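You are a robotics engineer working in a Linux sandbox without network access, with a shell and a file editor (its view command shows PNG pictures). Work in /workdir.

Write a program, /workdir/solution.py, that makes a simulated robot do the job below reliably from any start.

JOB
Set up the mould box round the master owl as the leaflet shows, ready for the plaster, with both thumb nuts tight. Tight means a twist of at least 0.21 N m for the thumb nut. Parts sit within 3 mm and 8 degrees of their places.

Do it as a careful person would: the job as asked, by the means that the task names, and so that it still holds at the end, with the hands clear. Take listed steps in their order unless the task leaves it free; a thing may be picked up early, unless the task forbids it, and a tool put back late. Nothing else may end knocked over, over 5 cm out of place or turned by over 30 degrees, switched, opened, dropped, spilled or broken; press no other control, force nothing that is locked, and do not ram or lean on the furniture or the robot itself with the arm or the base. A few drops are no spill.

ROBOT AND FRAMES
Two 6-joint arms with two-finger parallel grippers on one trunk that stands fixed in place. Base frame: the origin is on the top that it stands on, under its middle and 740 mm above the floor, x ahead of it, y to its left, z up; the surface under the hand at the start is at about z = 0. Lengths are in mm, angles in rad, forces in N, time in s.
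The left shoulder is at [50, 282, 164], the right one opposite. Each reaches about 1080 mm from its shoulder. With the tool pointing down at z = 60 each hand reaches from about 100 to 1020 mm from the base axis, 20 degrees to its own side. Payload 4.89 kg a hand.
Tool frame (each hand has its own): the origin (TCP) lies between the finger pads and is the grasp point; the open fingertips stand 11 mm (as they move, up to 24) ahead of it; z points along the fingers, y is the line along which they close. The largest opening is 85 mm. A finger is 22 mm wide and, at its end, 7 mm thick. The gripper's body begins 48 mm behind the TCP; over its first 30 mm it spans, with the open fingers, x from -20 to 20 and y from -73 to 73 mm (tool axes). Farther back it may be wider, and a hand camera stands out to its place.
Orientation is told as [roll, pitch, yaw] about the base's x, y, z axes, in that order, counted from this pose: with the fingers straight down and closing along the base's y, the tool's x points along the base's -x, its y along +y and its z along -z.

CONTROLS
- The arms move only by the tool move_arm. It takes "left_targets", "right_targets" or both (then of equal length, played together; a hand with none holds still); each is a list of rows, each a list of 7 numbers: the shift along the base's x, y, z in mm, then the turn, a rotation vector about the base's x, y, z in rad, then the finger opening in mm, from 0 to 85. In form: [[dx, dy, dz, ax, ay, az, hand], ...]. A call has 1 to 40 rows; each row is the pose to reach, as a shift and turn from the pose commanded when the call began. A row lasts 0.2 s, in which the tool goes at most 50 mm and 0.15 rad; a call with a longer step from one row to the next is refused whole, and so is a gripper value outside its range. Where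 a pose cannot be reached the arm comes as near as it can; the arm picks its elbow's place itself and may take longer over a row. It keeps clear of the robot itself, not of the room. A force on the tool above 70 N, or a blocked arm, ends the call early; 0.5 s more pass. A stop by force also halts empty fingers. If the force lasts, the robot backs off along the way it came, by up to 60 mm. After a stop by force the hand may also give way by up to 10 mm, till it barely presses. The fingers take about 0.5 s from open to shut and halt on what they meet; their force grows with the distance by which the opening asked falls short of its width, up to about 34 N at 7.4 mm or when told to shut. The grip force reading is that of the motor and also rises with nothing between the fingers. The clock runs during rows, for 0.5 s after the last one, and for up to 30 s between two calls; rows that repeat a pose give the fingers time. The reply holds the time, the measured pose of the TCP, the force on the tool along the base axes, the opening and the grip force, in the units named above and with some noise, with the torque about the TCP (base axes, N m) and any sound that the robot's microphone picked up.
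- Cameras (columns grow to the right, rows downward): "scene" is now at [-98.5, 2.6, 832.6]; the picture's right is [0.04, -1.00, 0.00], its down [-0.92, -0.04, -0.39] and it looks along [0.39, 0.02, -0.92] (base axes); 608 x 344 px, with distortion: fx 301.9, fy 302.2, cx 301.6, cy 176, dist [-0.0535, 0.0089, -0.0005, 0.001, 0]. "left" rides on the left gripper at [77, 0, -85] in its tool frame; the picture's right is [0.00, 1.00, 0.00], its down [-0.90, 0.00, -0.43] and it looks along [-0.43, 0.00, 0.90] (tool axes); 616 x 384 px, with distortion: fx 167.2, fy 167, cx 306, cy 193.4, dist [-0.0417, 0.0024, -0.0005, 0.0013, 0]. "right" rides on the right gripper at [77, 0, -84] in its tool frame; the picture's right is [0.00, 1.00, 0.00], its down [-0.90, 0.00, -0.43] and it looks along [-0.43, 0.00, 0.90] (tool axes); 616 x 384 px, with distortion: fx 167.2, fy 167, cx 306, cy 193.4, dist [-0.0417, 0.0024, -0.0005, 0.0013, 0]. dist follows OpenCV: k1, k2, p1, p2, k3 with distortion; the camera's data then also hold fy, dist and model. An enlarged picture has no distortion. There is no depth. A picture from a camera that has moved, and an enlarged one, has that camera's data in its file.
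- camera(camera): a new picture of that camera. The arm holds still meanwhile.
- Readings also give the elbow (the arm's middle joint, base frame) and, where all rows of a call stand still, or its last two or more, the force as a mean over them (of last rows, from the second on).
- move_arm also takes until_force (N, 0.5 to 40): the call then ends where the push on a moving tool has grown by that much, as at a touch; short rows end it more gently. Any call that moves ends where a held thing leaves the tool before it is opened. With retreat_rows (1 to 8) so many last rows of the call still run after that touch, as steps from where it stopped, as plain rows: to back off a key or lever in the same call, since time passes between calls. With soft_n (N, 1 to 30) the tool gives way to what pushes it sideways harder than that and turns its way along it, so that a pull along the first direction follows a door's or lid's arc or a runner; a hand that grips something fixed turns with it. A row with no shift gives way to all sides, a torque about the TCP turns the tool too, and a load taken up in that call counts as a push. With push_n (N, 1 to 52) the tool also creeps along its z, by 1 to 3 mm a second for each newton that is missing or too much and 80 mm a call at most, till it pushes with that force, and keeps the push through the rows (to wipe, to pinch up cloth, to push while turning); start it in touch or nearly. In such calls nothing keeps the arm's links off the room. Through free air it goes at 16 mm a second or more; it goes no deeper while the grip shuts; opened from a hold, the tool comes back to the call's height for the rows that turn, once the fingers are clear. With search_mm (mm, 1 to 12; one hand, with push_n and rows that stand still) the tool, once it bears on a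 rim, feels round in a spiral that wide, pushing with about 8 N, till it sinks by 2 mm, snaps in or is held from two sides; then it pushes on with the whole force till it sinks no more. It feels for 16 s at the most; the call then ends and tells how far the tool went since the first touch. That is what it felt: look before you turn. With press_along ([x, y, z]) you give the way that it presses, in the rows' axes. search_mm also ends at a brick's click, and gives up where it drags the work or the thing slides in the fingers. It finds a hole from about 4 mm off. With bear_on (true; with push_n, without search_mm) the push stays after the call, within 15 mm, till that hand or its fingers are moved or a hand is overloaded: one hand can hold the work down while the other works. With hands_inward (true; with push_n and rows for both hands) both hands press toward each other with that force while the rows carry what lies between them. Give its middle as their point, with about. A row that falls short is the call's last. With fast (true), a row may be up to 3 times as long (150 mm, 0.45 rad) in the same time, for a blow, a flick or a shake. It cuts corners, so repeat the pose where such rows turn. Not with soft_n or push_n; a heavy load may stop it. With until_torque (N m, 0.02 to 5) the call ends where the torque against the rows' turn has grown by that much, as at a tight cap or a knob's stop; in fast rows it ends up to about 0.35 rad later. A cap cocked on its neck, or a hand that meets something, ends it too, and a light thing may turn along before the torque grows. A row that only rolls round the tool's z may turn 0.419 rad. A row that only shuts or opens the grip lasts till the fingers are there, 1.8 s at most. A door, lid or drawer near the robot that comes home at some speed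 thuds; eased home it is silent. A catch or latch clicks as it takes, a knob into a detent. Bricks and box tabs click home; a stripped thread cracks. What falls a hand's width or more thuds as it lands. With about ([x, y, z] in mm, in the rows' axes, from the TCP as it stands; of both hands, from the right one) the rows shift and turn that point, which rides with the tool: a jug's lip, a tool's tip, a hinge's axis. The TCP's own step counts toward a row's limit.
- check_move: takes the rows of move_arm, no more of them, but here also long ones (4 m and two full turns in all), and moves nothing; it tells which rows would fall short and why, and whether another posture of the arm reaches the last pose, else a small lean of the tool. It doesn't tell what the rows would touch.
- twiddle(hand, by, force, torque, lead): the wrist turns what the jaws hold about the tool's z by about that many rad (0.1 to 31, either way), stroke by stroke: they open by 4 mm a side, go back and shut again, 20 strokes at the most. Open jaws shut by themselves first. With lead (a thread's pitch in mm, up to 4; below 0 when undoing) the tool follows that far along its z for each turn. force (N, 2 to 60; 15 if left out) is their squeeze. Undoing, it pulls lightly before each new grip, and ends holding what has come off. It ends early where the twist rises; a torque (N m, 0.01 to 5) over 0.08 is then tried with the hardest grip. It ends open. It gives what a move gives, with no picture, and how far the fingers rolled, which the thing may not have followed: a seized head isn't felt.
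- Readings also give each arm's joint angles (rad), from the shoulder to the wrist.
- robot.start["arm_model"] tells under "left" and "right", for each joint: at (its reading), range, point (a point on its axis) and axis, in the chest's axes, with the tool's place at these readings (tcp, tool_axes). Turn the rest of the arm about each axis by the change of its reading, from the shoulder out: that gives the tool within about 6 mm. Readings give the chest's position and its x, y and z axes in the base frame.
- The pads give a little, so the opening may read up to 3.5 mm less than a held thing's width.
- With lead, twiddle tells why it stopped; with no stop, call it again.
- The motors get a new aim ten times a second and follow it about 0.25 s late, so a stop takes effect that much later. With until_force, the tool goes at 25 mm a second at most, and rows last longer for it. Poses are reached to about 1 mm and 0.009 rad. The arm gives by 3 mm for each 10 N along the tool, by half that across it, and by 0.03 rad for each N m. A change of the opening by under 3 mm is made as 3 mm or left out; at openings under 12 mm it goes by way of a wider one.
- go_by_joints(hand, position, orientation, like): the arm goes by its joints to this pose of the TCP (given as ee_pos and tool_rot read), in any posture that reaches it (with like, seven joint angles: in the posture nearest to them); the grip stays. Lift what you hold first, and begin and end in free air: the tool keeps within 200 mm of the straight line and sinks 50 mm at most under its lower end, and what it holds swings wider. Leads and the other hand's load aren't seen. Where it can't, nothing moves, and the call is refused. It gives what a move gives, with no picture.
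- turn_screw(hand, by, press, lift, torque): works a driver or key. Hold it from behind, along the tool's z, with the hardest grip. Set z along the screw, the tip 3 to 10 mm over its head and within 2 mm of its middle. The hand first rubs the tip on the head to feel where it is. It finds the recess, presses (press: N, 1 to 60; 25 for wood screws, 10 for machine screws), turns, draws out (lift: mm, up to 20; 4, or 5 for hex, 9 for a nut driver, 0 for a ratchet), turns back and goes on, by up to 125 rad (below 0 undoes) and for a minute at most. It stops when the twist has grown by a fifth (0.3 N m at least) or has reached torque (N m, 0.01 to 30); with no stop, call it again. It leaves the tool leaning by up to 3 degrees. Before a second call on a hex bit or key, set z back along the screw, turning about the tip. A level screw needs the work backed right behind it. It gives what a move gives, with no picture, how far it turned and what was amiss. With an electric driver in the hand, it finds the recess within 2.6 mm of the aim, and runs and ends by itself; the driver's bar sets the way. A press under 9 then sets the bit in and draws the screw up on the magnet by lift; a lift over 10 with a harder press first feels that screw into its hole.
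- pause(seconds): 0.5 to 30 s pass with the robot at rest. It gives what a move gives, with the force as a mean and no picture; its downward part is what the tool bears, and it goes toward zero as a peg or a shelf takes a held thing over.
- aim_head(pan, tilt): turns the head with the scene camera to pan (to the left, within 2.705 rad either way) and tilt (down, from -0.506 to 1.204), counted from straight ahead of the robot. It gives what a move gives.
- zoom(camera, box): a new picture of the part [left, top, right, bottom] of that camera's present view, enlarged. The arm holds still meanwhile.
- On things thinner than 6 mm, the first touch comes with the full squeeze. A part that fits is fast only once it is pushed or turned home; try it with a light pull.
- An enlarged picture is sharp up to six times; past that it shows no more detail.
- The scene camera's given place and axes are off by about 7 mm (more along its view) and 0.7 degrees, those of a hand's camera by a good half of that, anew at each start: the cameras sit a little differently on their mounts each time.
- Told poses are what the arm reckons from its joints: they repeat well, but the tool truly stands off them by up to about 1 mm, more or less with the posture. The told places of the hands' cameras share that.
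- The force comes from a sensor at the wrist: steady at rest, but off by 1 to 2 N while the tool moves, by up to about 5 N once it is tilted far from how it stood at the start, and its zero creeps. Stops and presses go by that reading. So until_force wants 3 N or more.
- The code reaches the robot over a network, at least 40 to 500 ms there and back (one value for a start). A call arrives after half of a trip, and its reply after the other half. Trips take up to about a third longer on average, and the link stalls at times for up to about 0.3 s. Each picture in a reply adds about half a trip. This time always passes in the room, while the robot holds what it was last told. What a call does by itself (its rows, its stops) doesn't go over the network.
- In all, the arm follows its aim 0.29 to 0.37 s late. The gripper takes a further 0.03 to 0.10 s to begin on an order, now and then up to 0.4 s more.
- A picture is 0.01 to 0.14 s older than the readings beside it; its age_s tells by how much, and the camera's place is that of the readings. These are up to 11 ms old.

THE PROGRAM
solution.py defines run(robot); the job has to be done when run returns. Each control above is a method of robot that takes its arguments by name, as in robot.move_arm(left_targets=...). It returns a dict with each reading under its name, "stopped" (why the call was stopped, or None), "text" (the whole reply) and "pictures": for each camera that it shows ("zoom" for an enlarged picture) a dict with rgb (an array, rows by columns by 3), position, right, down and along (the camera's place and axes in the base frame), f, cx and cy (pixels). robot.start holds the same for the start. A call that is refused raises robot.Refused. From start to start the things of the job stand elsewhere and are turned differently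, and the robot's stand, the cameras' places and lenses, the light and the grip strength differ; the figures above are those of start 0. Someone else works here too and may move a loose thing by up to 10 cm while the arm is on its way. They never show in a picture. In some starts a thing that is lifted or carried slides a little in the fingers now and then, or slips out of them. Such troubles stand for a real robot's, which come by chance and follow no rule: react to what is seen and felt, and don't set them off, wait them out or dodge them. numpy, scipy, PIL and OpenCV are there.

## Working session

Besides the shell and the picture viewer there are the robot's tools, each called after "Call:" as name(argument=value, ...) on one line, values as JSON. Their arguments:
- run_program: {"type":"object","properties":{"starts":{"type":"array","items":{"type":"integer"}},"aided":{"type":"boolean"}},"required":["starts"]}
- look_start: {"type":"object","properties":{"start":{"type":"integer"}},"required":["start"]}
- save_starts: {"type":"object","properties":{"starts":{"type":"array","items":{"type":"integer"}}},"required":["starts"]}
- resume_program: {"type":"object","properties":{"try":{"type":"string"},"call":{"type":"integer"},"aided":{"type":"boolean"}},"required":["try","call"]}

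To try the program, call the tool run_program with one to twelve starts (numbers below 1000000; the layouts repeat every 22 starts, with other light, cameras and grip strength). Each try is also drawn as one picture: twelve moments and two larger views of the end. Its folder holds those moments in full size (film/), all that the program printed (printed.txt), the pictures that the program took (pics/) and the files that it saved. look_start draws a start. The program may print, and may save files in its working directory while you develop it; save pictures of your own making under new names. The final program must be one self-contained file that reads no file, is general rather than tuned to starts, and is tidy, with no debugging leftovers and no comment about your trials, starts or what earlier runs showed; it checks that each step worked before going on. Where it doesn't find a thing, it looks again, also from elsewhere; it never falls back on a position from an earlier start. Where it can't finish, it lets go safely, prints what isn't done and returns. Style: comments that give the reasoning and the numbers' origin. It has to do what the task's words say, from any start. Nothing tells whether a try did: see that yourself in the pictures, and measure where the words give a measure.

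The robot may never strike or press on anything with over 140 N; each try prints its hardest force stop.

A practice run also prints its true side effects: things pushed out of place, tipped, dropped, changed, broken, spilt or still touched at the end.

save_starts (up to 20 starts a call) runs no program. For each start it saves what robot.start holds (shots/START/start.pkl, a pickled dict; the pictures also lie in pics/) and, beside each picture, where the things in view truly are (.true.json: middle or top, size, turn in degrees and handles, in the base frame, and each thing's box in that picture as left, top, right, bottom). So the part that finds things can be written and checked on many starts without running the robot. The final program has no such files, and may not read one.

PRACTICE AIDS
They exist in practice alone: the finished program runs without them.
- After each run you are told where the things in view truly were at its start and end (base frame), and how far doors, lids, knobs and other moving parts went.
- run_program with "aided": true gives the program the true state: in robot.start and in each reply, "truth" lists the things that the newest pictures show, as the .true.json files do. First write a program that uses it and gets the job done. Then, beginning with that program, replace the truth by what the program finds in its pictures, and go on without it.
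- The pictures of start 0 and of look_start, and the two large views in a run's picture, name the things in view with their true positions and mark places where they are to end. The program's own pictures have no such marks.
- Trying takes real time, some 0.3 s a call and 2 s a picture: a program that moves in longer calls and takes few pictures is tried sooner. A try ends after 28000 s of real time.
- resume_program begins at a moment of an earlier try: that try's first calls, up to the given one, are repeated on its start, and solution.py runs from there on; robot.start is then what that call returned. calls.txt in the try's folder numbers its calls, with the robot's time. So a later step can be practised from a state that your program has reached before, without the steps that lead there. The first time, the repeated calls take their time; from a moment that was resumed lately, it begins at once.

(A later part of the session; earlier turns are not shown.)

```bash
cd /workdir/dev; cat g_rig.py
```

```text
# ----------------------------------------------------------------------------
# The robot: readings, pictures and moves that keep clear of all that is known.
# ----------------------------------------------------------------------------

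class Trouble(Exception):
    """A step did not work out; it may be tried again."""


# The robot stops by itself short of its own links, taking the hand as open whatever it holds.
# These balls and margins were fitted to what check_move allows.
GUARD = np.array([(0, 41, -6, 4), (0, -41, -6, 4), (0, 62, -66, 20), (0, -62, -66, 20),
                  (0, 0, -63, 35), (0, 0, -124, 52), (73, 0, -106, 14)], float)
LINK_MARGIN, LINK_MARGINS = 42.0, dict(foot=36.0, column=30.0, shoulder=15.0)
MAST_MARGIN, MAST_FOOT_MARGIN = 36.0, 20.0      # of the arm, and of the hand
ROOM_MARGIN = 12.0              # to walls, leaflet and mast, whose places are known to some 5 mm
TRAVEL_MARGIN = 20.0            # to things, on the way, where rows cut corners
TRAVEL_HEIGHT = 50.0            # over the owl, the tallest thing that may lie about unnoticed
PAD_GIVE = 4.5                  # the opening is told to read up to 3.5 mm under a held thing's width
ROWS = 22                       # to a call: they turn by less than half a turn, where rotation vectors jump
LEVERS = np.array([700, 700, 600, 350, 300, 100])       # mm that the hand moves for each rad of a joint


def guarded(links_, less=0.0):
    return [(name, a, b, radius + LINK_MARGINS.get(name, LINK_MARGIN) - less) for name, a, b, radius in links_]


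def whole_arm(hand, q):
    """The links' capsules and, as very short ones, the hand's guard."""
    balls = carried(tool_poses(hand, q), GUARD).transpose(1, 0, 2)
    return capsules(hand, q) + [("hand", ball[:, :3], ball[:, :3] + 1e-3, ball[0, 3]) for ball in balls]


class Arm:
    def __init__(self, hand, start):
        self.hand = hand
        self.read(start)
        self.opening, self.held, self.grip, self.gripped = 85.0, None, None, 0.0
        self.lens = start["pictures"][hand]
        self.camera = inv(self.tool) @ camera_pose(self.lens)
        self.mount = np.eye(4)      # the camera's true pose, counted from the told one

    def read(self, reply):
        position, turn, joints, self.width = (
            reply[f"{self.hand}_{name}"] for name in ("ee_pos", "tool_rot", "joint angles", "grip_width"))
        self.tool = pose(position, Rotation.from_euler("xyz", turn).as_rotvec()) @ TOOL_DOWN
        self.q = np.delete(joints, 2)       # the third of the seven readings is no joint

    @property
    def widest(self):
        """The opening at which the fingers hide least of the picture."""
        return self.opening if self.held else 85.0

    def balls(self, opening=None):
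        """The hand with what it holds."""
        balls = hand_balls(self.opening if opening is None else opening)
        if self.held:
            balls = np.vstack([balls, carried(self.grip[None], self.held.kind.balls)[0]])
        return balls


class Rig:
    def __init__(self, robot):
        self.robot = robot
        self.arms = {hand: Arm(hand, robot.start) for hand in SIDE}
        self.scene_lens, self.scene_error = robot.start["pictures"]["scene"], np.eye(4)
        self.things, self.walls = [], []
        self.mishaps = []       # (arm, tool pose) at which something went wrong
        self.random = np.random.default_rng(0)

    def other(self, arm):
        return self.arms["left" if arm.hand == "right" else "right"]

    def call(self, control, **arguments):
        try:
            reply = getattr(self.robot, control)(**arguments)
        except self.robot.Refused as refusal:
            raise Trouble(f"{control} was refused: {refusal}") from None
        for arm in self.arms.values():
            if arm.hand + "_ee_pos" in reply:
                arm.read(reply)
            if arm.held:
                arm.held.T = arm.tool @ arm.grip
                if arm.width < arm.gripped - PAD_GIVE:
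                    part, arm.held = arm.held, None
                    self.lose(part)
                    raise Trouble(f"the {part.kind.name} slipped out of the hand")
        return reply

    # What is known of the things.

    def riders(self, host):
        return [thing for thing in self.things if thing.host is host]

    def place(self, thing, T):
        thing.T = T
        for rider in self.riders(thing):
            rider.T = None if T is None else T @ rider.berth

    def lose(self, thing):
        thing.last_place, thing.host = thing.T[:3, 3] * (1, 1, 0), None
        self.place(thing, None)

    def placed(self, but=None):
        """The things whose place is known and that are in no hand."""
        held = [arm.held for arm in self.arms.values()]
        return [thing for thing in self.things if thing.T is not None and thing is not but and thing not in held]

    # Pictures.

    def block_robot(self, view, slack):
        joints, openings = ({hand: getattr(arm, name) for hand, arm in self.arms.items()} for name in ("q", "width"))
        view.blocked = view.outline(robot_pieces(joints, openings, view.eye, slack)) | (view.rgb.max(2) == 0)
        return view

    def zoom(self, camera, lens, T, points, tiles=1):
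        """Enlarged pictures that together show these points from the camera pose T."""
        c = apply(inv(T), points)
        ideal = np.clip(c[:, :2] / np.maximum(c[:, 2:], 10), -2.2, 2.2)
        square = (ideal ** 2).sum(1, keepdims=True)
        pixels = ideal * (1 + lens["dist"][0] * square + lens["dist"][1] * square ** 2) * lens["f"]
        size, least = np.array(lens["rgb"].shape[1::-1]), np.array([64, 40])
        pixels = np.clip(pixels + (lens["cx"], lens["cy"]), 0, size)
        span = np.maximum(np.ptp(pixels, axis=0), least)
        low = np.clip((pixels.min(0) + pixels.max(0) - span) / 2, 0, size - span)
        boxes = [np.r_[np.floor(low + span * tile / tiles), np.ceil(low + span * np.add(tile, 1) / tiles)]
                 for tile in itertools.product(range(tiles), repeat=2)]
        return [self.call("zoom", camera=camera, box=np.minimum(b, np.r_[size, size]).astype(int).tolist())
                ["pictures"]["zoom"] for b in boxes]

    def hand_view(self, arm, points):
        """An enlarged picture of those of the points that the gripper does not hide."""
        camera = arm.tool @ arm.camera @ arm.mount
        whole = self.block_robot(View(arm.lens["rgb"], camera, arm.lens["f"], (arm.lens["cx"], arm.lens["cy"])), 0.004)
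        shown = whole.at(~whole.blocked, points)
        picture, = self.zoom(arm.hand, arm.lens, camera, points[shown] if shown.any() else points)
        view = View(picture["rgb"], camera_pose(picture) @ arm.mount, picture["f"], (picture["cx"], picture["cy"]))
        return self.block_robot(view, 0.004)

    def scene_view(self, points):
        """Three by three enlarged pictures, put together: about one pixel to the millimetre.
        They all look the same way and differ only in scale and centre."""
        tiles = self.zoom("scene", self.scene_lens, camera_pose(self.scene_lens), points, tiles=3)
        f = np.median([tile["f"] for tile in tiles])
        lows = [-np.array([tile["cx"], tile["cy"]]) * f / tile["f"] for tile in tiles]
        highs = [low + np.array(tile["rgb"].shape[1::-1]) * f / tile["f"] for low, tile in zip(lows, tiles)]
        corner = np.min(lows, 0)
        width, height = (np.max(highs, 0) - corner).astype(int)
        rgb = np.zeros((height, width, 3), np.uint8)
        for low, tile in zip(lows, tiles):
            cv2.warpAffine(tile["rgb"], np.c_[np.eye(2) * f / tile["f"], low - corner], (width, height), rgb,
                           cv2.INTER_LINEAR, cv2.BORDER_TRANSPARENT)
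        return self.block_robot(View(rgb, self.scene_error @ camera_pose(tiles[0]), f, -corner), 0.014)

    # Clearances: how many mm are left beyond the margin, for each row of joint angles.

    def obstacles(self, but=None):
        """What has to be passed with a wide berth, and what the fingers may come close to."""
        room, things = self.walls + MAST, []
        for thing in self.placed(but):
            (room if thing.kind is LEAFLET else things).extend(moved(thing.T, thing.kind.shape.boxes))
        return Boxes(room), Boxes(things)

    @staticmethod
    def clearance(hand, q, balls, obstacles):
        """Columns: the arm to the room and to itself; the hand to things; the hand's height."""
        room, things = obstacles
        parts = capsules(hand, q)
        tools = tool_poses(hand, q)
        links_, held, guard = link_balls(parts[2:]), carried(tools, balls), carried(tools, GUARD)
        own = np.minimum.reduce([link_gap(np.hstack([guard, link_balls(parts[7:])]), guarded(parts[:4])),
                                 Boxes(MAST).gap(link_balls(parts[3:6])) - MAST_MARGIN,
                                 Boxes(MAST[:1]).gap(guard) - MAST_FOOT_MARGIN])
        wide = np.minimum.reduce([room.gap(links_), things.gap(links_), room.gap(held), link_gap(held, parts[:6]),
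                                  (links_[..., 2] - links_[..., 3]).min(1)])
        return np.c_[np.minimum(own, wide - ROOM_MARGIN), things.gap(held),
                     (held[..., 2] - held[..., 3]).min(1)]

    def apart(self, arm, q, balls, other_q):
        """The clearance to the other arm when that stands at other_q."""
        other = self.other(arm)
        mine, its = whole_arm(arm.hand, q), whole_arm(other.hand, other_q)
        my_hand = carried(tool_poses(arm.hand, q), balls)
        its_hand = carried(tool_poses(other.hand, other_q), other.balls())
        # Of two links' margins, the smaller one counts.
        return np.minimum.reduce([link_gap(link_balls(guarded(mine[2:], LINK_MARGIN)), guarded(its)),
                                  link_gap(my_hand, its) - ROOM_MARGIN, link_gap(its_hand, mine) - ROOM_MARGIN])

    # Ways from one posture to another.

    def route(self, arm, goal, opening, wary):
        """Joint angles to pass through: straight, else over the top, else by a random search.
        The margins to the room and the robot are widened by `wary`."""
        obstacles, balls, other_q = self.obstacles(), arm.balls(opening), self.other(arm).q
        ends = np.array([arm.q, goal])

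        def spare(q):
            return (np.c_[self.clearance(arm.hand, q, balls, obstacles), self.apart(arm, q, balls, other_q)]
                    - (wary, TRAVEL_MARGIN, TRAVEL_HEIGHT, wary))

        # An end may lie within the margins; the way then has to leave them steadily or straight up.
        at_ends = np.minimum(spare(ends), 0) - 0.5
        if at_ends[1, [0, 3]].min() + wary < -ROOM_MARGIN:
            raise Trouble("there is no room for the arm at its goal")

        def free(a, b, steadily=0.1):
            q = np.linspace(a, b, int(np.abs((b - a) * LEVERS).max() / 12) + 2)
            gone = np.abs((q[:, None] - ends) * LEVERS).max(2)
            allowed = np.minimum((at_ends + steadily * gone[..., None]).min(1), 0)
            return all((spare(q[i::4]) >= allowed[i::4]).all() for i in (2, 0, 1, 3) if i < len(q))

        if free(*ends):
            return list(ends)
        tools = tool_poses(arm.hand, ends)
        for height in (160, 220, 300, 400):
            over = joints_for(arm.hand, [shifted(T, UP * max(height - T[2, 3], 0)) for T in tools])
            way = [ends[0], *over, ends[1]]
            if not np.isnan(over).any() and all(map(free, way, way[1:], (0, 0.1, 0))):
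                return way
        return self.random_route(ends, free)

    def random_route(self, ends, free):
        """Grows a tree of free steps from each end until they meet (RRT-Connect), then cuts it short."""
        trees = [[[end]] for end in ends]       # each branch is held as its whole way from the root

        def grow(tree, aim):
            way = min(tree, key=lambda way: np.linalg.norm((aim - way[-1]) * LEVERS))
            step = way[-1] + (aim - way[-1]) * min(1, 150 / max(np.linalg.norm((aim - way[-1]) * LEVERS), 1e-9))
            if free(way[-1], step):
                tree.append(way + [step])
                return tree[-1]
            return None

        for i in range(600):
            aim = self.random.normal(ends[self.random.integers(2)], (0.5, 0.4, 0.4, 0.4, 0.15, 0.8))
            mine = grow(trees[i % 2], np.clip(aim, JOINT_LOW, JOINT_HIGH))
            while mine and (theirs := grow(trees[1 - i % 2], mine[-1])):
                if np.allclose(theirs[-1], mine[-1]):
                    rest = (mine + theirs[::-1])[::-1 if i % 2 else 1]
                    way = rest[:1]
                    while len(rest) > 1:
                        rest = rest[next((j for j in range(len(rest) - 1, 1, -1) if free(rest[0], rest[j])), 1):]
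                        way.append(rest[0])
                    return way
        raise Trouble("no free way was found")

    # Moves.

    @staticmethod
    def rows(arm, start, poses):
        targets = [[*(T[:3, 3] - start[:3, 3]), *turn_of(T @ inv(start)), arm.opening] for T in poses]
        return {arm.hand + "_targets": np.round(targets, 5).tolist()}

    def follow(self, arm, poses, opening=None, **options):
        """Takes the tool through poses that are at most a row apart; returns the last reply.
        The rows count from the measured pose, which takes up the arm's own small error."""
        arm.opening = arm.opening if opening is None else opening
        start = arm.tool
        while poses:
            stretch, poses = poses[:ROWS], poses[ROWS:]
            reply = self.call("move_arm", **self.rows(arm, start, stretch), **options)
            if reply["stopped"]:
                break
            start = stretch[-1]
        return reply

    def line(self, arm, goal, step=40.0, **options):
        rows = int(max(distance(arm.tool, goal) / step, angle(arm.tool, goal) / 0.13)) + 1
        return self.follow(arm, [blend(arm.tool, goal, i / rows) for i in range(1, rows + 1)] + [goal], **options)

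    def arrive(self, arm, goal, reply):
        if reply["stopped"] or distance(arm.tool, goal) > 6 or angle(arm.tool, goal) > 0.04:
            raise Trouble(f"the {arm.hand} arm did not get there: {reply['stopped']}")

    def move(self, arm, goal, **options):
        """A straight move through free air."""
        self.arrive(arm, goal, self.line(arm, goal, **options))

    def travel(self, arm, goal, opening=None, then=()):
        """Goes round all obstacles to these joint angles. The robot has to agree to each stretch,
        and to the poses `then` after the last, since it strays from a way that it cannot follow."""
        for wary in (0, 20):
            way, poses = self.route(arm, goal, max(arm.width, opening or 0), wary), []
            for a, b in zip(way, way[1:]):
                fine = tool_poses(arm.hand, np.linspace(a, b, 11))
                rows = 10 * max(max(distance(A, B) / 45, angle(A, B) / 0.135) for A, B in zip(fine, fine[1:]))
                rows = int(max(rows, np.abs(b - a).max() / 0.2)) + 1
                # Each corner is repeated, so that the arm, which lags, does not cut it.
                poses += [*tool_poses(arm.hand, np.linspace(a, b, rows + 1)[1:]), fine[-1]]
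            while self.allowed(arm, (poses + list(then))[:ROWS]):
                stretch, poses = poses[:ROWS], poses[ROWS:]
                self.arrive(arm, stretch[-1], self.follow(arm, stretch, opening))
                if not poses:
                    return
        raise Trouble(f"the {arm.hand} arm would come too near the robot itself")

    def allowed(self, arm, poses):
        return "would meet" not in self.call("check_move", **self.rows(arm, arm.tool, poses))["text"]

    def set_fingers(self, arm, opening):
        return self.follow(arm, [arm.tool], opening)

    def withdraw(self):
        """Lifts each hand that is down among the things."""
        for arm in self.arms.values():
            if arm.tool[2, 3] < BOX_TOP + 60:
                self.line(arm, shifted(arm.tool, 50 * (UP if arm.held else -arm.tool[:3, 2])), until_force=15)

    def parking(self, arm):
        """Postures for an idle arm, the handiest first: raised, with the tool down and swung outward;
        bolt upright, which clears the table round its foot; swung inward, over the other arm's way."""
        folded = [(pan, -0.1, 1.6, 1.5, PI / 2, 0) for pan in (-0.45, -0.2, -0.05, 0.1, -0.9, -1.4, 0.4, 0.8)]
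        upright = [(pan, -0.15, 0.5, 0.35, PI / 2, 0) for pan in (0, -0.6, 0.6, -1.2, 1.2, -1.8, 1.8, -2.3, -2.8)]
        q = np.array(folded[:6] + upright + folded[6:])
        spare = self.clearance(arm.hand, q, arm.balls(), self.obstacles())
        return q[(spare > (8, TRAVEL_MARGIN, TRAVEL_HEIGHT)).all(1)]

    def park(self, arm, *clear_of):
        """Parks an arm clear of the other one, as that stands now and in the postures `clear_of`."""
        parks = self.parking(arm)
        for other_q in (self.other(arm).q, *clear_of):
            parks = parks[self.apart(arm, parks, arm.balls(), other_q) > 0] if len(parks) else parks
        for q in parks[:1]:
            self.reach(arm, q)

    def park_both(self):
        """An arm may have to wait for the other before it can take its handiest park."""
        for hand in (*SIDE, *SIDE):
            self.park(self.arms[hand])

    def reach(self, arm, q):
        if np.abs(q - arm.q).max() > 0.03:
            self.travel(arm, q)

    def go(self, arm, q, park, opening=None, then=()):
        """Sends the other arm to `park` and this one to q; if this one is in the way, it yields first."""
        if self.apart(arm, arm.q[None], arm.balls(), park)[0] < 0:
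            self.park(arm, park)
        self.reach(self.other(arm), park)
        self.travel(arm, q, opening, then)
```

```bash
cd /workdir/dev; cat h_look.py
```

```text
# ----------------------------------------------------------------------------
# Looking: the table, the cameras' errors, the search for things, and close looks.
# ----------------------------------------------------------------------------

def around(thing, margin):
    """Points that frame a thing with a margin."""
    return (apply(thing.T, thing.kind.shape.points[::5])[:, None] + CUBE * (margin, margin, 1)).reshape(-1, 3)


def levelled(T):
    return flat(T[0, 3], T[1, 3], yaw_of(T))


class Looker(Rig):
    CELL = 10.0     # the table is mapped in cells this wide, to know where no camera has looked yet

    def __init__(self, robot):
        super().__init__(robot)
        self.parts = parts_in_order()
        self.leaflet, self.base, self.rack, self.block = (Thing(kind) for kind in (LEAFLET, BASE, RACK, BLOCK))
        self.things = [self.leaflet, self.base, self.rack, self.block] + self.parts
        boards = [part for part in self.parts if part.kind in (LONG_BOARD, SHORT_BOARD)]
        for board, slot in zip(boards, RACK_SLOTS):
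            board.host, board.berth = self.rack, slot
        self.set_table((-110, -660), (780, 700))       # as far as the arms could reach on it
        self.walls = []

    def set_table(self, low, high):
        """The table stands in a corner, with walls along its far and its left edge."""
        self.table = np.array([low[:2], high[:2]], float)
        self.walls = [box((high[0], 2000), (-2000, 2000), (-800, 2000)),
                      box((-2000, 2000), (high[1], 2000), (-800, 2000))]

    def table_corners(self):
        return brick(*self.table.T, (0, 0))

    def occluders(self, but=None):
        return [(thing.kind.shape, thing.T) for thing in self.things if thing.T is not None and thing is not but]

    def bare_table(self, view, but=None):
        """The pixels that show the table, or something on it that is not known yet."""
        ground = view.on_level(np.indices(view.size[::-1])[::-1].transpose(1, 2, 0), 0)[..., :2]
        free = ((ground > self.table[0]) & (ground < self.table[1] + 15)).all(2) & ~view.blocked
        for shape, T in self.occluders(but):
            if view.inside(view.project(apply(T, shape.points[::20])), -30).any():
                body = view.outline([apply(T, piece) for piece in shape.pieces])
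                free &= ~grown(body, min(2 * view.pixels_per_mm(T[:3, 3]), 12))
        return free

    def first_look(self):
        """Finds the table, the base and the leaflet, which is in the arms' way.
        Until it has them, the arms move only between parks, which are higher than the leaflet."""
        self.call("aim_head", pan=0.0, tilt=1.17)       # nearly as far down as the head goes
        self.scene_lens = self.call("camera", camera="scene")["pictures"]["scene"]
        reach = self.table_corners()
        for attempt in range(4):
            view = self.scene_view(reach)
            if self.base.T is not None or self.find_table(view):
                self.survey(view)
            if self.leaflet.T is not None:
                return
            for arm in self.arms.values():
                parks = self.parking(arm)
                self.reach(arm, parks[2 * attempt % len(parks)])
        if self.base.T is None:
            raise Trouble("the base is nowhere to be seen")

    def find_table(self, view):
        """Finds the table's edges and the base, and from the base the scene camera's height and tilt."""
        colours = Colours(view, ~view.blocked)
        # The table is the largest plain patch of its colour; the floor is like it, but patterned.
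        plain = (np.hypot(colours.red, colours.yellow) < 0.06) & ~view.blocked
        _, labels, stats, _ = cv2.connectedComponentsWithStats((~grown(~plain, 4)).astype(np.uint8))
        pixels = np.argwhere(grown(labels == 1 + stats[1:, 4].argmax(), 4))[::5, ::-1]
        self.set_table(*np.percentile(view.on_level(pixels, 0), (0.03, 99.97), axis=0))
        for _, _, T in spot([BASE], 1, view, colours, self.bare_table(view), (), level=(10, 0.015, 0.015)):
            self.base.T = levelled(T)
            self.scene_error = self.base.T @ inv(T)
            view.T = self.scene_error @ view.T
            self.set_table(*np.percentile(view.on_level(pixels, 0), (0.03, 99.97), axis=0))
            self.forget_cover()
        return self.base.T is not None

    def forget_cover(self):
        x, y = (np.arange(low + 15, high - 15, self.CELL) for low, high in self.table.T)
        self.cells = np.stack(np.meshgrid(x, y, [0.0], indexing="ij"), -1)[:, :, 0]
        self.unseen = np.ones(self.cells.shape[:2], bool)

    def missing(self):
        return [thing for thing in self.things if thing.T is None]

    def survey(self, view):
        """Looks for all missing things in a view, the large ones first."""
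        free = self.bare_table(view)
        colours = Colours(view, free)
        for kinds in ([LEAFLET], [BASE], [RACK], [SHORT_BOARD], CLAYS, [PLUG], [BLOCK], [CLAW], [STUD], [OWL],
                      [LONG_BOARD], [NUT]):
            wanted = [thing for thing in self.missing() if thing.kind in kinds and not thing.host]
            riders = self.riders(wanted[0]) if wanted else []
            sought = [loaded(wanted[0], riders)] if riders else kinds
            tipped = any(thing.last_place is not None for thing in wanted)      # all things start upright
            for _, kind, T in spot(sought, len(wanted), view, colours, free, self.occluders(), tipped):
                if thing := next((thing for thing in wanted if thing.T is None and (riders or thing.kind is kind)), None):
                    self.place(thing, T)
        clear = ~grown(~free, min(10 * view.pixels_per_mm(view.on_level(view.size / 2, 0)), 25))
        self.unseen &= ~view.at(clear, self.cells.reshape(-1, 3)).reshape(self.unseen.shape)

    def search(self, wanted, near=None, anew=False):
        """Looks until the wanted things are found: round the point `near`, then with the scene
        camera, then with the hands at each patch of the table that no camera has shown yet."""
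        def done():
            return all(thing.T is not None for thing in wanted)

        if anew:
            self.forget_cover()
        if near is not None:
            self.look_at(near)
        if not done():
            self.park_both()
            self.survey(self.scene_view(self.table_corners()))
        for _ in range(14):
            if done():
                return
            balls = np.c_[self.cells.reshape(-1, 3) + 8 * UP, np.zeros(self.unseen.size)][:, None]
            feet = [link for hand in SIDE for link in capsules(hand, np.zeros(6))[:1]]
            gaps = np.minimum.reduce([boxes.gap(balls) for boxes in self.obstacles()] + [link_gap(balls, feet)])
            patches = cv2.GaussianBlur((self.unseen & (gaps > 14).reshape(self.unseen.shape)).astype(float), (0, 0), 2)
            if patches.max() < 0.25:
                break
            # The nearer to where a thing was last seen, or else to the base, the likelier.
            likely = self.base.T[:3, 3] if wanted[0].last_place is None else wanted[0].last_place
            away = np.linalg.norm(self.cells - likely, axis=2)
            target = self.cells.reshape(-1, 3)[((patches > 0.2) * patches * np.exp(-away / 250)).argmax()]
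            self.look_at(target)
            self.unseen &= np.linalg.norm(self.cells - target, axis=2) > 35
        if not done():
            raise Trouble("not found: " + ", ".join(thing.kind.name for thing in wanted if thing.T is None))

    def posture(self, arm, q, balls, merit, squeeze=0.0):
        """Of rows of postures q (n, k, 6), the one of most merit for which the other arm can
        make room. Returns (merit, its index, the other arm's posture) or None."""
        other, best = self.other(arm), None
        parks = self.parking(other)
        # A park costs more the less handy it is, and the present one costs nothing.
        costs = ((np.abs(parks - other.q).max(1) > 0.03) * (0.5 + 0.2 * np.arange(len(parks)))
                 + self.ill_luck(other, tool_poses(other.hand, parks), 45))
        for i in np.argsort(-merit)[:12]:
            if merit[i] == -np.inf or (best and merit[i] < best[0]):
                break
            for j in np.argsort(costs):
                if self.apart(arm, q[i], balls, parks[j]).min() > -squeeze:
                    best = max(best or (-np.inf,), (merit[i] - costs[j], i, parks[j]), key=lambda b: b[0])
                    break
        return best

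    def lookout(self, arm, tools, target):
        """Of these tool poses, the handiest from which the camera has a free sight of the target."""
        q = joints_for(arm.hand, tools)
        q = q[~np.isnan(q).any(1)]
        if not len(q):
            return None
        obstacles, balls = self.obstacles(), arm.balls(arm.widest)
        safe = (self.clearance(arm.hand, q, balls, obstacles) > (3, TRAVEL_MARGIN, TRAVEL_HEIGHT)).all(1)
        merit = (np.minimum(self.sight_gap(arm, q, target, obstacles), 30) / 10 - self.effort(arm, q)
                 - self.ill_luck(arm, tool_poses(arm.hand, q), 90))
        best = self.posture(arm, q[:, None], balls, np.where(safe, merit, -np.inf))
        return best and (best[0], arm, q[best[1]], best[2])

    def sight_gap(self, arm, q, target, obstacles):
        """How far the line from the hand's camera to a point passes by everything else."""
        eyes = (tool_poses(arm.hand, q) @ arm.camera)[:, None, :3, 3]
        line = target + 25 * UP + (eyes - target - 25 * UP) * np.linspace(0.05, 0.9, 12)[:, None]
        line = np.concatenate([line, np.zeros((*line.shape[:2], 1))], 2)
        other = self.other(arm)
        links_ = capsules(arm.hand, q)[:4] + capsules(other.hand, other.q)[:3]
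        return np.minimum.reduce([boxes.gap(line) for boxes in obstacles] + [link_gap(line, links_)])

    def ill_luck(self, arm, tools, radius):
        """A cost for each tool pose: high if something went wrong at one like it, low if just near it."""
        return np.array([sum(6 if angle(T, tool) < 0.2 else 1 for who, T in self.mishaps
                             if who is arm and distance(T, tool) < radius) for tool in tools])

    @staticmethod
    def effort(arm, q):
        return np.linalg.norm((q - arm.q) * LEVERS, axis=1) / 500

    def look_from_above(self, target, heights):
        """Takes whichever hand sees a point best to one of these heights over it; returns that arm."""
        # The camera looks 25 degrees past the fingers, and they hide what is beyond 40.
        tools = [flat(*target[:2], yaw, target[2]) @ pose((77 - back * height, 0, height)) @ TOOL_DOWN
                 for yaw in np.arange(12) * PI / 6 for height in heights for back in (0.1, 0.65)]
        choices = [choice for arm in self.arms.values() if (choice := self.lookout(arm, tools, target))]
        if not choices:
            raise Trouble("no hand can look there")
        _, arm, q, park = max(choices, key=lambda choice: choice[0])
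        self.go(arm, q, park, arm.widest)
        return arm

    def look_at(self, target):
        """Surveys the table round a point, if a hand can get to see it."""
        with contextlib.suppress(Trouble):
            self.survey(self.hand_view(self.look_from_above(target, (180, 280)), ring(*target, 190)))

    def calibrate(self, arm):
        """Measures how the hand's camera really sits. The hand turns on the spot over the base,
        which shows the tool's axis in the camera's frame; a step aside shows the turn about it."""
        x, y = np.clip(self.base.T[0, 3], 240, 380), self.base.T[1, 3]
        middle, sights = flat(x, y, 0, 230), []
        roll = joints_for(arm.hand, middle @ TOOL_DOWN)[0, 5]
        turns = [np.sign(arm.q[5] + 1e-9) * turn for turn in (2.36, 0.79, -0.79, -2.36)]
        for aside, turn in [(0, turn) for turn in turns] + [(-110 * SIDE[arm.hand], turns[-1] / 3)]:
            tool = shifted(middle, (0, aside, 0)) @ TOOL_DOWN @ flat(0, 0, turn - roll)
            if choice := self.lookout(arm, [tool], self.base.T[:3, 3]):
                self.go(*choice[1:])
                view = self.hand_view(arm, around(self.base, 30))
                free = self.bare_table(view, self.base)
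                for _, _, T in spot([BASE], 1, view, Colours(view, free), free, (), level=(8, 0.02, 0.02)):
                    T, _ = fit(BASE.shape, T, view, (9, 9, 9, 0.05, 0.05, 0.05), 1.5, self.occluders(self.base))
                    sights.append((view.T @ inv(arm.mount), view.T, T))
        if len(sights) < 3:
            raise Trouble(f"the {arm.hand} hand did not see the base")
        # The painted owl tells the base's ends apart; most views decide.
        ends = [flat(0, 0, PI * (angle(T, self.base.T) > PI / 2)) for _, _, T in sights]
        flip = flat(0, 0, PI * (np.mean([end[0, 0] for end in ends]) < 0))
        start = levelled(sights[0][2] @ ends[0] @ flip)
        probes = brick((-100, 100), (-60, 60), (PLATE_TOP, BOX_TOP))
        seen = [(told, apply(inv(used) @ T @ end @ flip, probes)) for (told, used, T), end in zip(sights, ends)]

        def unknowns(p):
            return pose(p[:3], p[3:6]), start @ pose((*p[6:8], 0), p[8:])

        def misses(p):
            mount, base = unknowns(p)
            # The mount's errors are told as 4 mm and 0.007 rad; the views agree to about 0.3 mm.
            return np.r_[np.ravel([apply(told @ mount, points) - apply(base, probes) for told, points in seen]),
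                         p[:3] / 8, p[3:6] / 0.01, p[8:10] / 0.002]

        result = least_squares(misses, np.zeros(11), x_scale="jac")
        if np.abs(result.fun[:-8]).max() > 2.5:
            raise Trouble("the views of the base do not agree")
        arm.mount, base = unknowns(result.x)
        return levelled(base), flip

    def align_scene(self, base, flip):
        """Moves the scene camera, and all that it found, to agree with a hand's view of the base."""
        change = base @ inv(self.base.T @ flip)
        self.scene_error = change @ self.scene_error
        for thing in self.placed():
            thing.T = change @ thing.T
        self.base.T = base
        # Each wall is taken at its place beside the work.
        edges = apply(change, [(self.table[0, 0], 0, 0), (200, self.table[0, 1], 0),
                               (self.table[1, 0], 0, 0), (200, self.table[1, 1], 0)])
        self.set_table(np.diag(edges[:2]), np.diag(edges[2:]))

    def sight(self, arm, thing):
        """Measures a thing's pose from close by; where it is not there, its pose becomes unknown."""
        view = self.hand_view(arm, around(thing, 22))
        kind, others = thing.kind, self.occluders(thing)
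        on_table = abs(apply(thing.T, kind.shape.cloud)[:, 2].min()) < 1
        if on_table:
            T, edges = best_fit(kind.shape, [thing.T], view, (3, 3, *LEVEL, 0.1), 2.5, others)
        else:
            guesses = [thing.T @ flat(x, y) for y in (0, 4, -4, 8, -8) for x in (0, 5, -5)]
            T, edges = best_fit(kind.shape, guesses, view, (3, 3, 0.3, 0.01, 0.003, 0.03), 2.5, others, thing.T)
        if on_table and edges < 0.85:
            free = self.bare_table(view, thing)
            if found := [T for _, _, T in spot([kind], 2, view, Colours(view, free), free, others, tipped=True)]:
                T, edges = min(found, key=lambda T: distance(T, thing.T)), 1.0
        host = thing.host
        if edges > 0.6:
            thing.T = T
        elif host and self.find_again(host) > 8:
            return
        else:
            self.lose(thing)

    def find_again(self, host):
        """Looks whether the base or the rack has been moved; returns by how much."""
        before = host.T
        self.lose(host)
        with contextlib.suppress(Trouble):
            self.search([host], anew=True)
        found = before if host.T is None else host.T
        # Under its load the base looks much the same from both ends; nobody turns it round.
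        found = found @ flat(0, 0, PI * (host is self.base and angle(found, before) > PI / 2))
        self.place(host, found)
        return np.abs(apply(found, host.kind.shape.cloud) - apply(before, host.kind.shape.cloud)).max()

    def sight_base(self, arm):
        """Measures the base anew, as this hand sees it from here."""
        view = self.hand_view(arm, around(self.base, 6))
        start = levelled(self.base.T)
        guesses = [start @ flat(x, y) for x in (0, 5, -5) for y in (0, 5, -5)]
        T, edges = best_fit(BASE.shape, guesses, view, (3, 3, 0.7, 0.002, 0.002, 0.02), 2.5, self.occluders(self.base))
        if edges < 0.55:
            self.mishaps.append((arm, arm.tool))
            self.withdraw()
            self.find_again(self.base)
            raise Trouble("the base was not seen where it had been")
        self.place(self.base, T)

    def sight_held(self, arm):
        """Measures how the part sits in the hand. The pads fix it sideways, but it may slide or swivel."""
        part = arm.held
        view = self.hand_view(arm, around(part, 8))
        slips = [pose()] + [pose((x, 0, z), (0, swivel, 0))
                            for z in (0, 4, 8) for x in (0, 4, -4) for swivel in (0, 0.15, -0.15)][1:]
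        T, edges = best_fit(part.kind.shape, [arm.tool @ slip @ arm.grip for slip in slips], view,
                            (1.5, 0.5, 0.6, 0.005, 0.025, 0.1 if part.kind is NUT else 0.012), 2.5, (), arm.tool)
        if edges < 0.62:
            raise Trouble(f"the {part.kind.name} cannot be made out in the hand")
        arm.grip, part.T = inv(arm.tool) @ T, T
```

```bash
cd /workdir/dev; cat i_job.py
```

```text
# ----------------------------------------------------------------------------
# Planning: which hand takes a part, how, and where it can set it down.
# ----------------------------------------------------------------------------

HOVER = 70.0            # from this far back along the tool a part lies in the middle of the picture
LEANS = (0.0, 0.26, 0.52, 0.78, 1.0)
SQUEEZES = (0.0, 5.0)   # where nothing else will do, the wide margins are cut by this much
RELEASE = 7.0           # the fingers open by this much to let go
TWIST = 0.3             # N m: the 0.21 that is asked for, plus three times the sensor's noise


# tool: its pose in the part's frame; offset: how far from the part's middle the fingers are.
Grasp = namedtuple("Grasp", "tool width offset")


def grasps(kind, lean, T, rest):
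    """The ways to hold a part that lies at T, with the hand leaning so far about the line along which
    it closes: to seat the part or, if a `rest` is given, to set it down on the table that way up."""
    down, middle = -T[2, :3], kind.shape.middle
    flips = (1,) if kind.period == ROUND and abs(down[2]) > 0.99 else (1, -1)
    # A part that is only to be got out of a tight place may be taken by the pads' edges.
    shifts = (0, 7, -7) if rest is not None and lies_alike(T, rest) else (0,)
    for (x, y, height, width, axis), flip, turn, shift in itertools.product(kind.grips, flips, {lean, -lean}, shifts):
        across = flip * axis
        if abs(across @ down) > 0.3:
            continue
        if rest is None:
            along = apply(pose(turn=turn * across), -UP)
            tip, floors = np.array([x, y, height], float), [(np.eye(4), height)]
        else:
            along = apply(pose(turn=turn * across), unit(down - down @ across * across))
            tip, floors = (x, y, middle[2]) + 6 * along + shift * np.cross(across, down), [(T, 2), (rest, 2)]
        tool = np.eye(4)
        tool[:3, :3] = np.c_[np.cross(across, along), across, along]
        # The open fingers' lowest corner is raised to the least height that it may have.
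        ends = apply(tool, brick((-11, 11), (-width / 2 - 15, width / 2 + 15), (0, 0)))
        for lying, least in floors:
            tip = tip + lying[2, :3] * max(least - apply(lying, tip + ends)[:, 2].min(), 0)
        tool[:3, 3] = tip - tip_reach(width) * along
        if all(can_hold(lying @ tool, width) for lying, _ in floors):
            yield Grasp(tool, width, np.linalg.norm((x, y) - middle[:2]) + 4 * abs(shift))


def lies_alike(A, B):
    return A[2, :3] @ B[2, :3] > 0.99


def can_hold(tool, width):
    """Whether the fingers close about level, within the greatest lean, with the hand above the table."""
    balls = carried(tool[None], hand_balls(width))[0]
    return abs(tool[2, 1]) < 0.2 and -tool[2, 2] > np.cos(1.07) and (balls[:, 2] - balls[:, 3]).min() > 0.5


# index: which of the offered poses; q: the joints at the start of its approach; park: the other arm's.
Stance = namedtuple("Stance", "merit index tool q park")
ANYWHERE = Stance(14, None, None, None, None)       # the merit of a stance on the free table
Pick = namedtuple("Pick", "merit arm grasp opening stance to_seat")


class Planner(Looker):
    def seat_of(self, part):
        return self.base.T @ part.seat

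    def stance(self, arm, tools, backs, opening, part, squeeze):
        """The best of these tool poses to work at, each come to from `backs` away, or None."""
        shares = (0, 0.12, 0.3, 0.6, 1)
        q = joints_for(arm.hand, [shifted(T, back * share) for T, back in zip(tools, backs) for share in shares])
        q = q.reshape(len(tools), len(shares), 6)
        index = np.nonzero(np.ptp(q[..., 5], axis=1) < 1)[0]        # also drops those out of reach
        if not len(index):
            return None
        q, balls, obstacles = q[index], hand_balls(opening), self.obstacles(part)
        spare = self.clearance(arm.hand, q.reshape(-1, 6), balls, obstacles).reshape(len(q), -1, 3).min(1)
        # Room for the fingers counts most; then room for the arm, a free sight and a short way.
        merit = (np.minimum(spare[:, 1], 8) + np.minimum(spare[:, 0], 20) / 5 - self.effort(arm, q[:, -1])
                 + np.minimum(self.sight_gap(arm, q[:, -1], tools[0][:3, 3] - 15 * UP, obstacles), 10) / 4
                 - 8 * np.maximum(np.abs(q[:, 0, 5]) - 2.5, 0) - self.ill_luck(arm, np.array(tools)[index], 45))
        fits = (spare > (-squeeze, 0.8 - squeeze / 5, 0.5)).all(1)
        best = self.posture(arm, q, balls, np.where(fits, merit, -np.inf), squeeze)
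        return best and Stance(best[0], index[best[1]], tools[index[best[1]]], q[best[1], -1], best[2])

    def set_down_stance(self, arm, part, targets, tool, width, height, squeeze):
        """The stance for lowering a part by `height` to one of the targets, with the tool at `tool` in its frame."""
        return self.stance(arm, [T @ tool for T in targets], [height * UP] * len(targets),
                           width + RELEASE, part, squeeze)

    def release_poses(self, part):
        return [shifted(self.seat_of(part), part.kind.drop * UP) @ alike for alike in part.kind.alike]

    def seating_stance(self, arm, part, tool, width, squeeze):
        return self.set_down_stance(arm, part, self.release_poses(part), tool, width, part.kind.entry + 25, squeeze)

    def best_pick(self, part, T, rest, squeeze):
        """The best way to pick up a part that lies at T, for its seat or for the `rest` given."""
        kind, picks = part.kind, []
        for lean in LEANS:
            if (rest is None and lean > kind.lean) or any(pick.merit > 20 for pick in picks):
                break
            for arm, grasp in itertools.product(self.arms.values(), grasps(kind, lean, T, rest)):
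                end = self.seating_stance(arm, part, grasp.tool, grasp.width, squeeze) if rest is None else ANYWHERE
                tools = [T @ alike @ grasp.tool for alike in kind.alike if lies_alike(T @ alike, T)]
                for play in ((16, 9, 5) if squeeze else (16, 9)) if end else ():
                    opening = grasp.width + play
                    if kind.shape.gap(carried(grasp.tool[None], hand_balls(opening))[0]) < 0.8:
                        continue
                    if start := self.stance(arm, tools, [-HOVER * tool[:3, 2] for tool in tools], opening, part, squeeze):
                        # A part swivels less when it is held upright and near its middle.
                        merit = start.merit + end.merit - 8 * lean - grasp.offset / 20 + (play - 16) / 2
                        picks.append(Pick(merit, arm, grasp, opening, start, rest is None))
        return max(picks, key=lambda pick: pick.merit, default=None)

    def onward_pick(self, part, T, squeeze):
        """A pick for the seat or, where the part is not upright, one to roll it towards that. A quarter
        turn is made by taking it with the hand leaning one way and setting it down leaning the other."""
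        rests = [None] if tilt_of(T) < 0.3 else [rest for rest in part.kind.rests if tilt_of(rest) < tilt_of(T) - 0.3]
        return next(filter(None, (self.best_pick(part, T, rest, squeeze) for rest in rests)), None)

    def plan(self, part):
        """An onward pick or, if there is none, one to move the part as it lies to a better place."""
        as_it_lies = max(part.kind.rests, key=lambda rest: rest[2, :3] @ part.T[2, :3])
        for squeeze in SQUEEZES:
            if pick := self.onward_pick(part, part.T, squeeze) or self.best_pick(part, part.T, as_it_lies, squeeze):
                return pick
        raise Trouble(f"no hand can get at the {part.kind.name}")

    def free_place(self, arm):
        """The nearest free place on the table where the held part can be set down, as upright as
        the grasp allows, and then be taken onward; with the stance for it."""
        part, tool = arm.held, inv(arm.grip)
        rest = next((rest for rest in part.kind.rests if can_hold(rest @ tool, arm.gripped)), np.eye(4))
        centred = flat(*-apply(rest, part.kind.shape.middle)[:2]) @ rest
        cells = self.cells[::3, ::3].reshape(-1, 3)
        # The hands work freely from about 260 mm off the arms' feet and 160 mm off the mast.
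        cells = cells[(np.linalg.norm(np.abs(cells[:, :2]) - np.abs(ARM_FOOT[:2]), axis=1) > 260)
                      & (np.linalg.norm(cells, axis=1) > 160) & (np.abs(cells[:, 1]) < 450) & (cells[:, 0] > 50)]
        poses = np.array([[flat(x, y, yaw) @ centred for yaw in np.arange(12) * PI / 6] for x, y, _ in cells])
        balls = carried(poses.reshape(-1, 4, 4), part.kind.balls)
        gaps = np.minimum(*(boxes.gap(balls) for boxes in self.obstacles())).reshape(len(cells), -1)
        costs = np.linalg.norm(cells - part.T[:3, 3], axis=1) - 12 * np.minimum(gaps.max(1), 45)
        for i in np.argsort(costs)[:40]:
            targets = poses[i][gaps[i] > max(min(gaps[i].max(), 45) - 10, 8)]
            stance = self.set_down_stance(arm, part, targets, tool, arm.gripped, 50, 0) if len(targets) else None
            if stance and any(self.onward_pick(part, targets[stance.index], squeeze) for squeeze in SQUEEZES):
                return targets[stance.index], stance
        raise Trouble(f"there is no free place for the {part.kind.name}")


# ----------------------------------------------------------------------------
# The job: taking each part, seating it and checking it.
# ----------------------------------------------------------------------------

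# Where a part is tried, counted from its seat: the arm's joints move in steps, which scatters
# the hand by 0.4 mm, sight errs by as much again, and the fits have about 0.8 mm of play.
PECKS = [(0, 0), (0, 0)] + [(r * np.cos(t), r * np.sin(t)) for r in (0.9, 1.7) for t in np.arange(7) * 6 * PI / 7]


class Job(Planner):
    def take_stance(self, arm, stance, opening=None):
        """If this fails, both arms' postures stay on the list of mishaps."""
        other = self.other(arm)
        self.mishaps += [(arm, stance.tool), (other, tool_poses(other.hand, stance.park)[0])]
        self.go(arm, stance.q, stance.park, opening, then=[stance.tool])
        del self.mishaps[-2:]

    def back_off(self, arm, way=None):
        self.move(arm, shifted(arm.tool, -HOVER * arm.tool[:3, 2] if way is None else way), step=20)

    def take(self, part):
        """Picks a part up; returns the pick."""
        sure = False
        for _ in range(6):
            if part.T is None:
                self.search([part], part.last_place, anew=True)
            pick = self.plan(part)
            arm, tool, expected = pick.arm, pick.stance.tool, part.T
            self.take_stance(arm, pick.stance, pick.opening)
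            if sure:
                break
            self.sight(arm, part)
            sure = part.T is not None and distance(part.T, expected) < 10
        else:
            raise Trouble(f"the {part.kind.name} does not stay put")
        self.line(arm, tool, until_force=5)
        if distance(arm.tool, tool) > 2.5:
            self.mishaps.append((arm, tool))
            raise Trouble(f"the hand did not get down to the {part.kind.name}")
        self.set_fingers(arm, 0)
        if abs(arm.width - pick.grasp.width) > PAD_GIVE:
            width = arm.width
            self.mishaps.append((arm, tool))
            self.set_fingers(arm, pick.opening)
            raise Trouble(f"the fingers closed to {width} mm on the {part.kind.name}")
        # The pads have centred the part and turned it square to them.
        grip = shifted(inv(pick.grasp.tool), (inv(arm.tool) @ tool)[:3, 3] * (1, 0, 1))
        if part.kind is NUT and part.T[2, 3] > BOX_TOP:
            self.unscrew(arm)
        T, host, part.host = part.T, part.host, None
        arm.held, arm.grip, arm.gripped = part, grip, max(pick.grasp.width, arm.width)
        try:
            self.back_off(arm)
        finally:
            if host and not arm.held:       # it may well have slid back into its slot; the next look tells
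                part.T, part.host = T, host
        return pick

    def let_go(self, arm):
        arm.held = None
        self.set_fingers(arm, arm.gripped + RELEASE)

    def put_aside(self, arm):
        """Sets the held part down on the table, by feel where it cannot be made out in the hand."""
        part = arm.held
        target, stance = self.free_place(arm)
        self.take_stance(arm, stance)
        with contextlib.suppress(Trouble):
            self.sight_held(arm)
        self.line(arm, shifted(target, -3 * UP) @ inv(arm.grip), step=2.5, until_force=3)
        self.let_go(arm)
        part.T = target
        self.back_off(arm)

    def line_up(self, arm):
        """Brings the held part to just above its guides, going by sight; returns its seat."""
        part, kind = arm.held, arm.held.kind
        for height in (kind.entry + 7, kind.entry + 3):
            self.sight_base(arm)
            self.sight_held(arm)
            seat = kind.like(self.seat_of(part), part.T)
            self.move(arm, shifted(seat, height * UP) @ inv(arm.grip))
        return seat

    def insert(self, arm):
        """Lowers the held part into its seat. Where it bears on a rim it is lifted and tried
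        a little to one side; rubbing it round instead would drag the loose boards over."""
        part, kind = arm.held, arm.held.kind
        home = shifted(self.line_up(arm), kind.drop * UP)
        for i, (x, y) in enumerate(PECKS):
            if i:
                self.line(arm, home @ flat(x, y, 0, part.T[2, 3] - home[2, 3] + 3) @ inv(arm.grip))
            self.line(arm, home @ flat(x, y, 0, 0 if kind is OWL else -2.5) @ inv(arm.grip), step=2.5, until_force=5)
            if part.T[2, 3] - home[2, 3] < 2.5:
                return
        raise Trouble(f"the {kind.name} does not go in")

    def seat(self, arm):
        part = arm.held
        for squeeze in SQUEEZES:
            if stance := self.seating_stance(arm, part, inv(arm.grip), arm.gripped, squeeze):
                break
        else:
            return self.put_aside(arm)
        self.take_stance(arm, stance)
        self.insert(arm)
        if part.kind is NUT:
            self.tighten(arm)
        else:
            self.let_go(arm)
            part.T = shifted(part.T, -part.kind.drop * UP)
        self.back_off(arm, 50 * UP)
        self.check(arm, part)

    def tighten(self, arm):
        """Runs the nut down until it has twice in a row stood the twist asked for. The hand ends open."""
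        part, arm.held, stands = arm.held, None, 0
        lowest = arm.tool[2, 3] - NUT.drop - 3      # any lower, and the nut has not followed the fingers
        for _ in range(7):                          # a call makes two and a half of the six turns
            reply = self.call("twiddle", hand=arm.hand, by=31, lead=PITCH, torque=TWIST)
            part.T, arm.opening = arm.tool @ arm.grip, arm.width
            stands = stands + 1 if "torque asked" in reply["text"] else 0
            if stands == 2:
                return
            if arm.tool[2, 3] < lowest:
                break
        raise Trouble("the thumb nut does not get tight")

    def unscrew(self, arm):
        """Takes a nut off its thread for a fresh start. The hand ends shut once the nut is free."""
        width = arm.width
        for _ in range(5):
            self.call("twiddle", hand=arm.hand, by=-31, lead=-PITCH, force=30)
            if arm.width < width + 3:
                return
        arm.opening = arm.width
        raise Trouble("the thumb nut does not come off")

    def sits(self, arm, part):
        """Whether the part is seen in its seat; None if too little of it is seen to tell."""
        view = self.hand_view(arm, around(part, 6))
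        seat = part.kind.like(self.seat_of(part), part.T)
        spin = 0.1 if part.kind is NUT else 0.03
        T, edges = best_fit(part.kind.shape, [seat, part.T, seat @ flat(0, 0, 2 * spin)], view,
                            (1.5, 1.5, 1.0, 0.03, 0.03, spin), 2.5, self.occluders(part), seat)
        if edges < 0.4:
            return None
        part.T, seat = T, part.kind.like(seat, T)
        # A little under the 3 mm and 8 degrees that are allowed, since sight errs too.
        return distance(T, seat) < 2.4 and angle(T, seat) < 0.11

    def look_over(self, part):
        """Takes a hand to where it sees a part on the base from elsewhere; returns that arm."""
        self.mishaps += [(arm, arm.tool) for arm in self.arms.values()]
        arm = self.look_from_above(apply(part.T, part.kind.shape.middle), (120, 160))
        self.sight_base(arm)
        return arm

    def check(self, arm, part):
        self.sight_base(arm)
        if not (self.sits(arm, part) or self.sits(self.look_over(part), part)):
            raise Trouble(f"the {part.kind.name} is not in its place")
        part.host, part.berth = self.base, part.kind.like(part.seat, inv(self.base.T) @ part.T)

    def holder(self):
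        return next((arm for arm in self.arms.values() if arm.held), None)

    def assemble(self, part):
        """Seats a part. After every third failure it is set down and taken afresh."""
        failures, self.mishaps = 0, []
        for _ in range(14):
            try:
                if failures:
                    self.withdraw()
                arm, to_seat = self.holder(), failures % 3 != 2
                if not arm:
                    _, arm, *_, to_seat = self.take(part)
                (self.seat if to_seat else self.put_aside)(arm)
                if part.done:
                    return
            except Trouble as trouble:
                print(f"Trying again: {trouble}.")
                failures += 1
        # A part that is all but seated and cannot be got at any more does not hinder the later steps.
        if self.holder() or part.T is None or distance(part.T, self.seat_of(part)) > 4:
            raise Trouble(f"the {part.kind.name} could not be seated")

    def prepare(self):
        self.first_look()
        for i, arm in enumerate(self.arms.values()):
            base, flip = retried(self.calibrate, arm)
            if i == 0:
                self.align_scene(base, flip)
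            if self.missing():
                self.survey(self.scene_view(self.table_corners()))
        if self.missing():
            retried(self.search, self.parts)

    def finish(self):
        """Sets down whatever is still held, on a free place or else right where it is, and parks."""
        for step in (self.withdraw, self.set_down, self.lower, self.withdraw, self.park_both):
            with contextlib.suppress(Trouble):
                step()

    def set_down(self):
        if arm := self.holder():
            self.put_aside(arm)

    def lower(self):
        if arm := self.holder():
            self.line(arm, shifted(arm.tool, -arm.held.T[2, 3] * UP), until_force=4)
            self.let_go(arm)

    def run(self):
        try:
            self.prepare()
            for part in self.parts:
                if not part.done:
                    self.assemble(part)
        except Trouble as trouble:
            print(f"Stopped: {trouble}.")
        finally:
            self.finish()
        left = [part.kind.name for part in self.parts if not part.done]
        print(f"Not in place: {', '.join(left)}." if left else "The mould box is set up, with both thumb nuts tight.")


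def retried(step, *arguments):
    for _ in range(2):
        try:
            return step(*arguments)
        except Trouble as trouble:
            print(f"Trying again: {trouble}.")
    return step(*arguments)


def run(robot):
    Job(robot).run()
```

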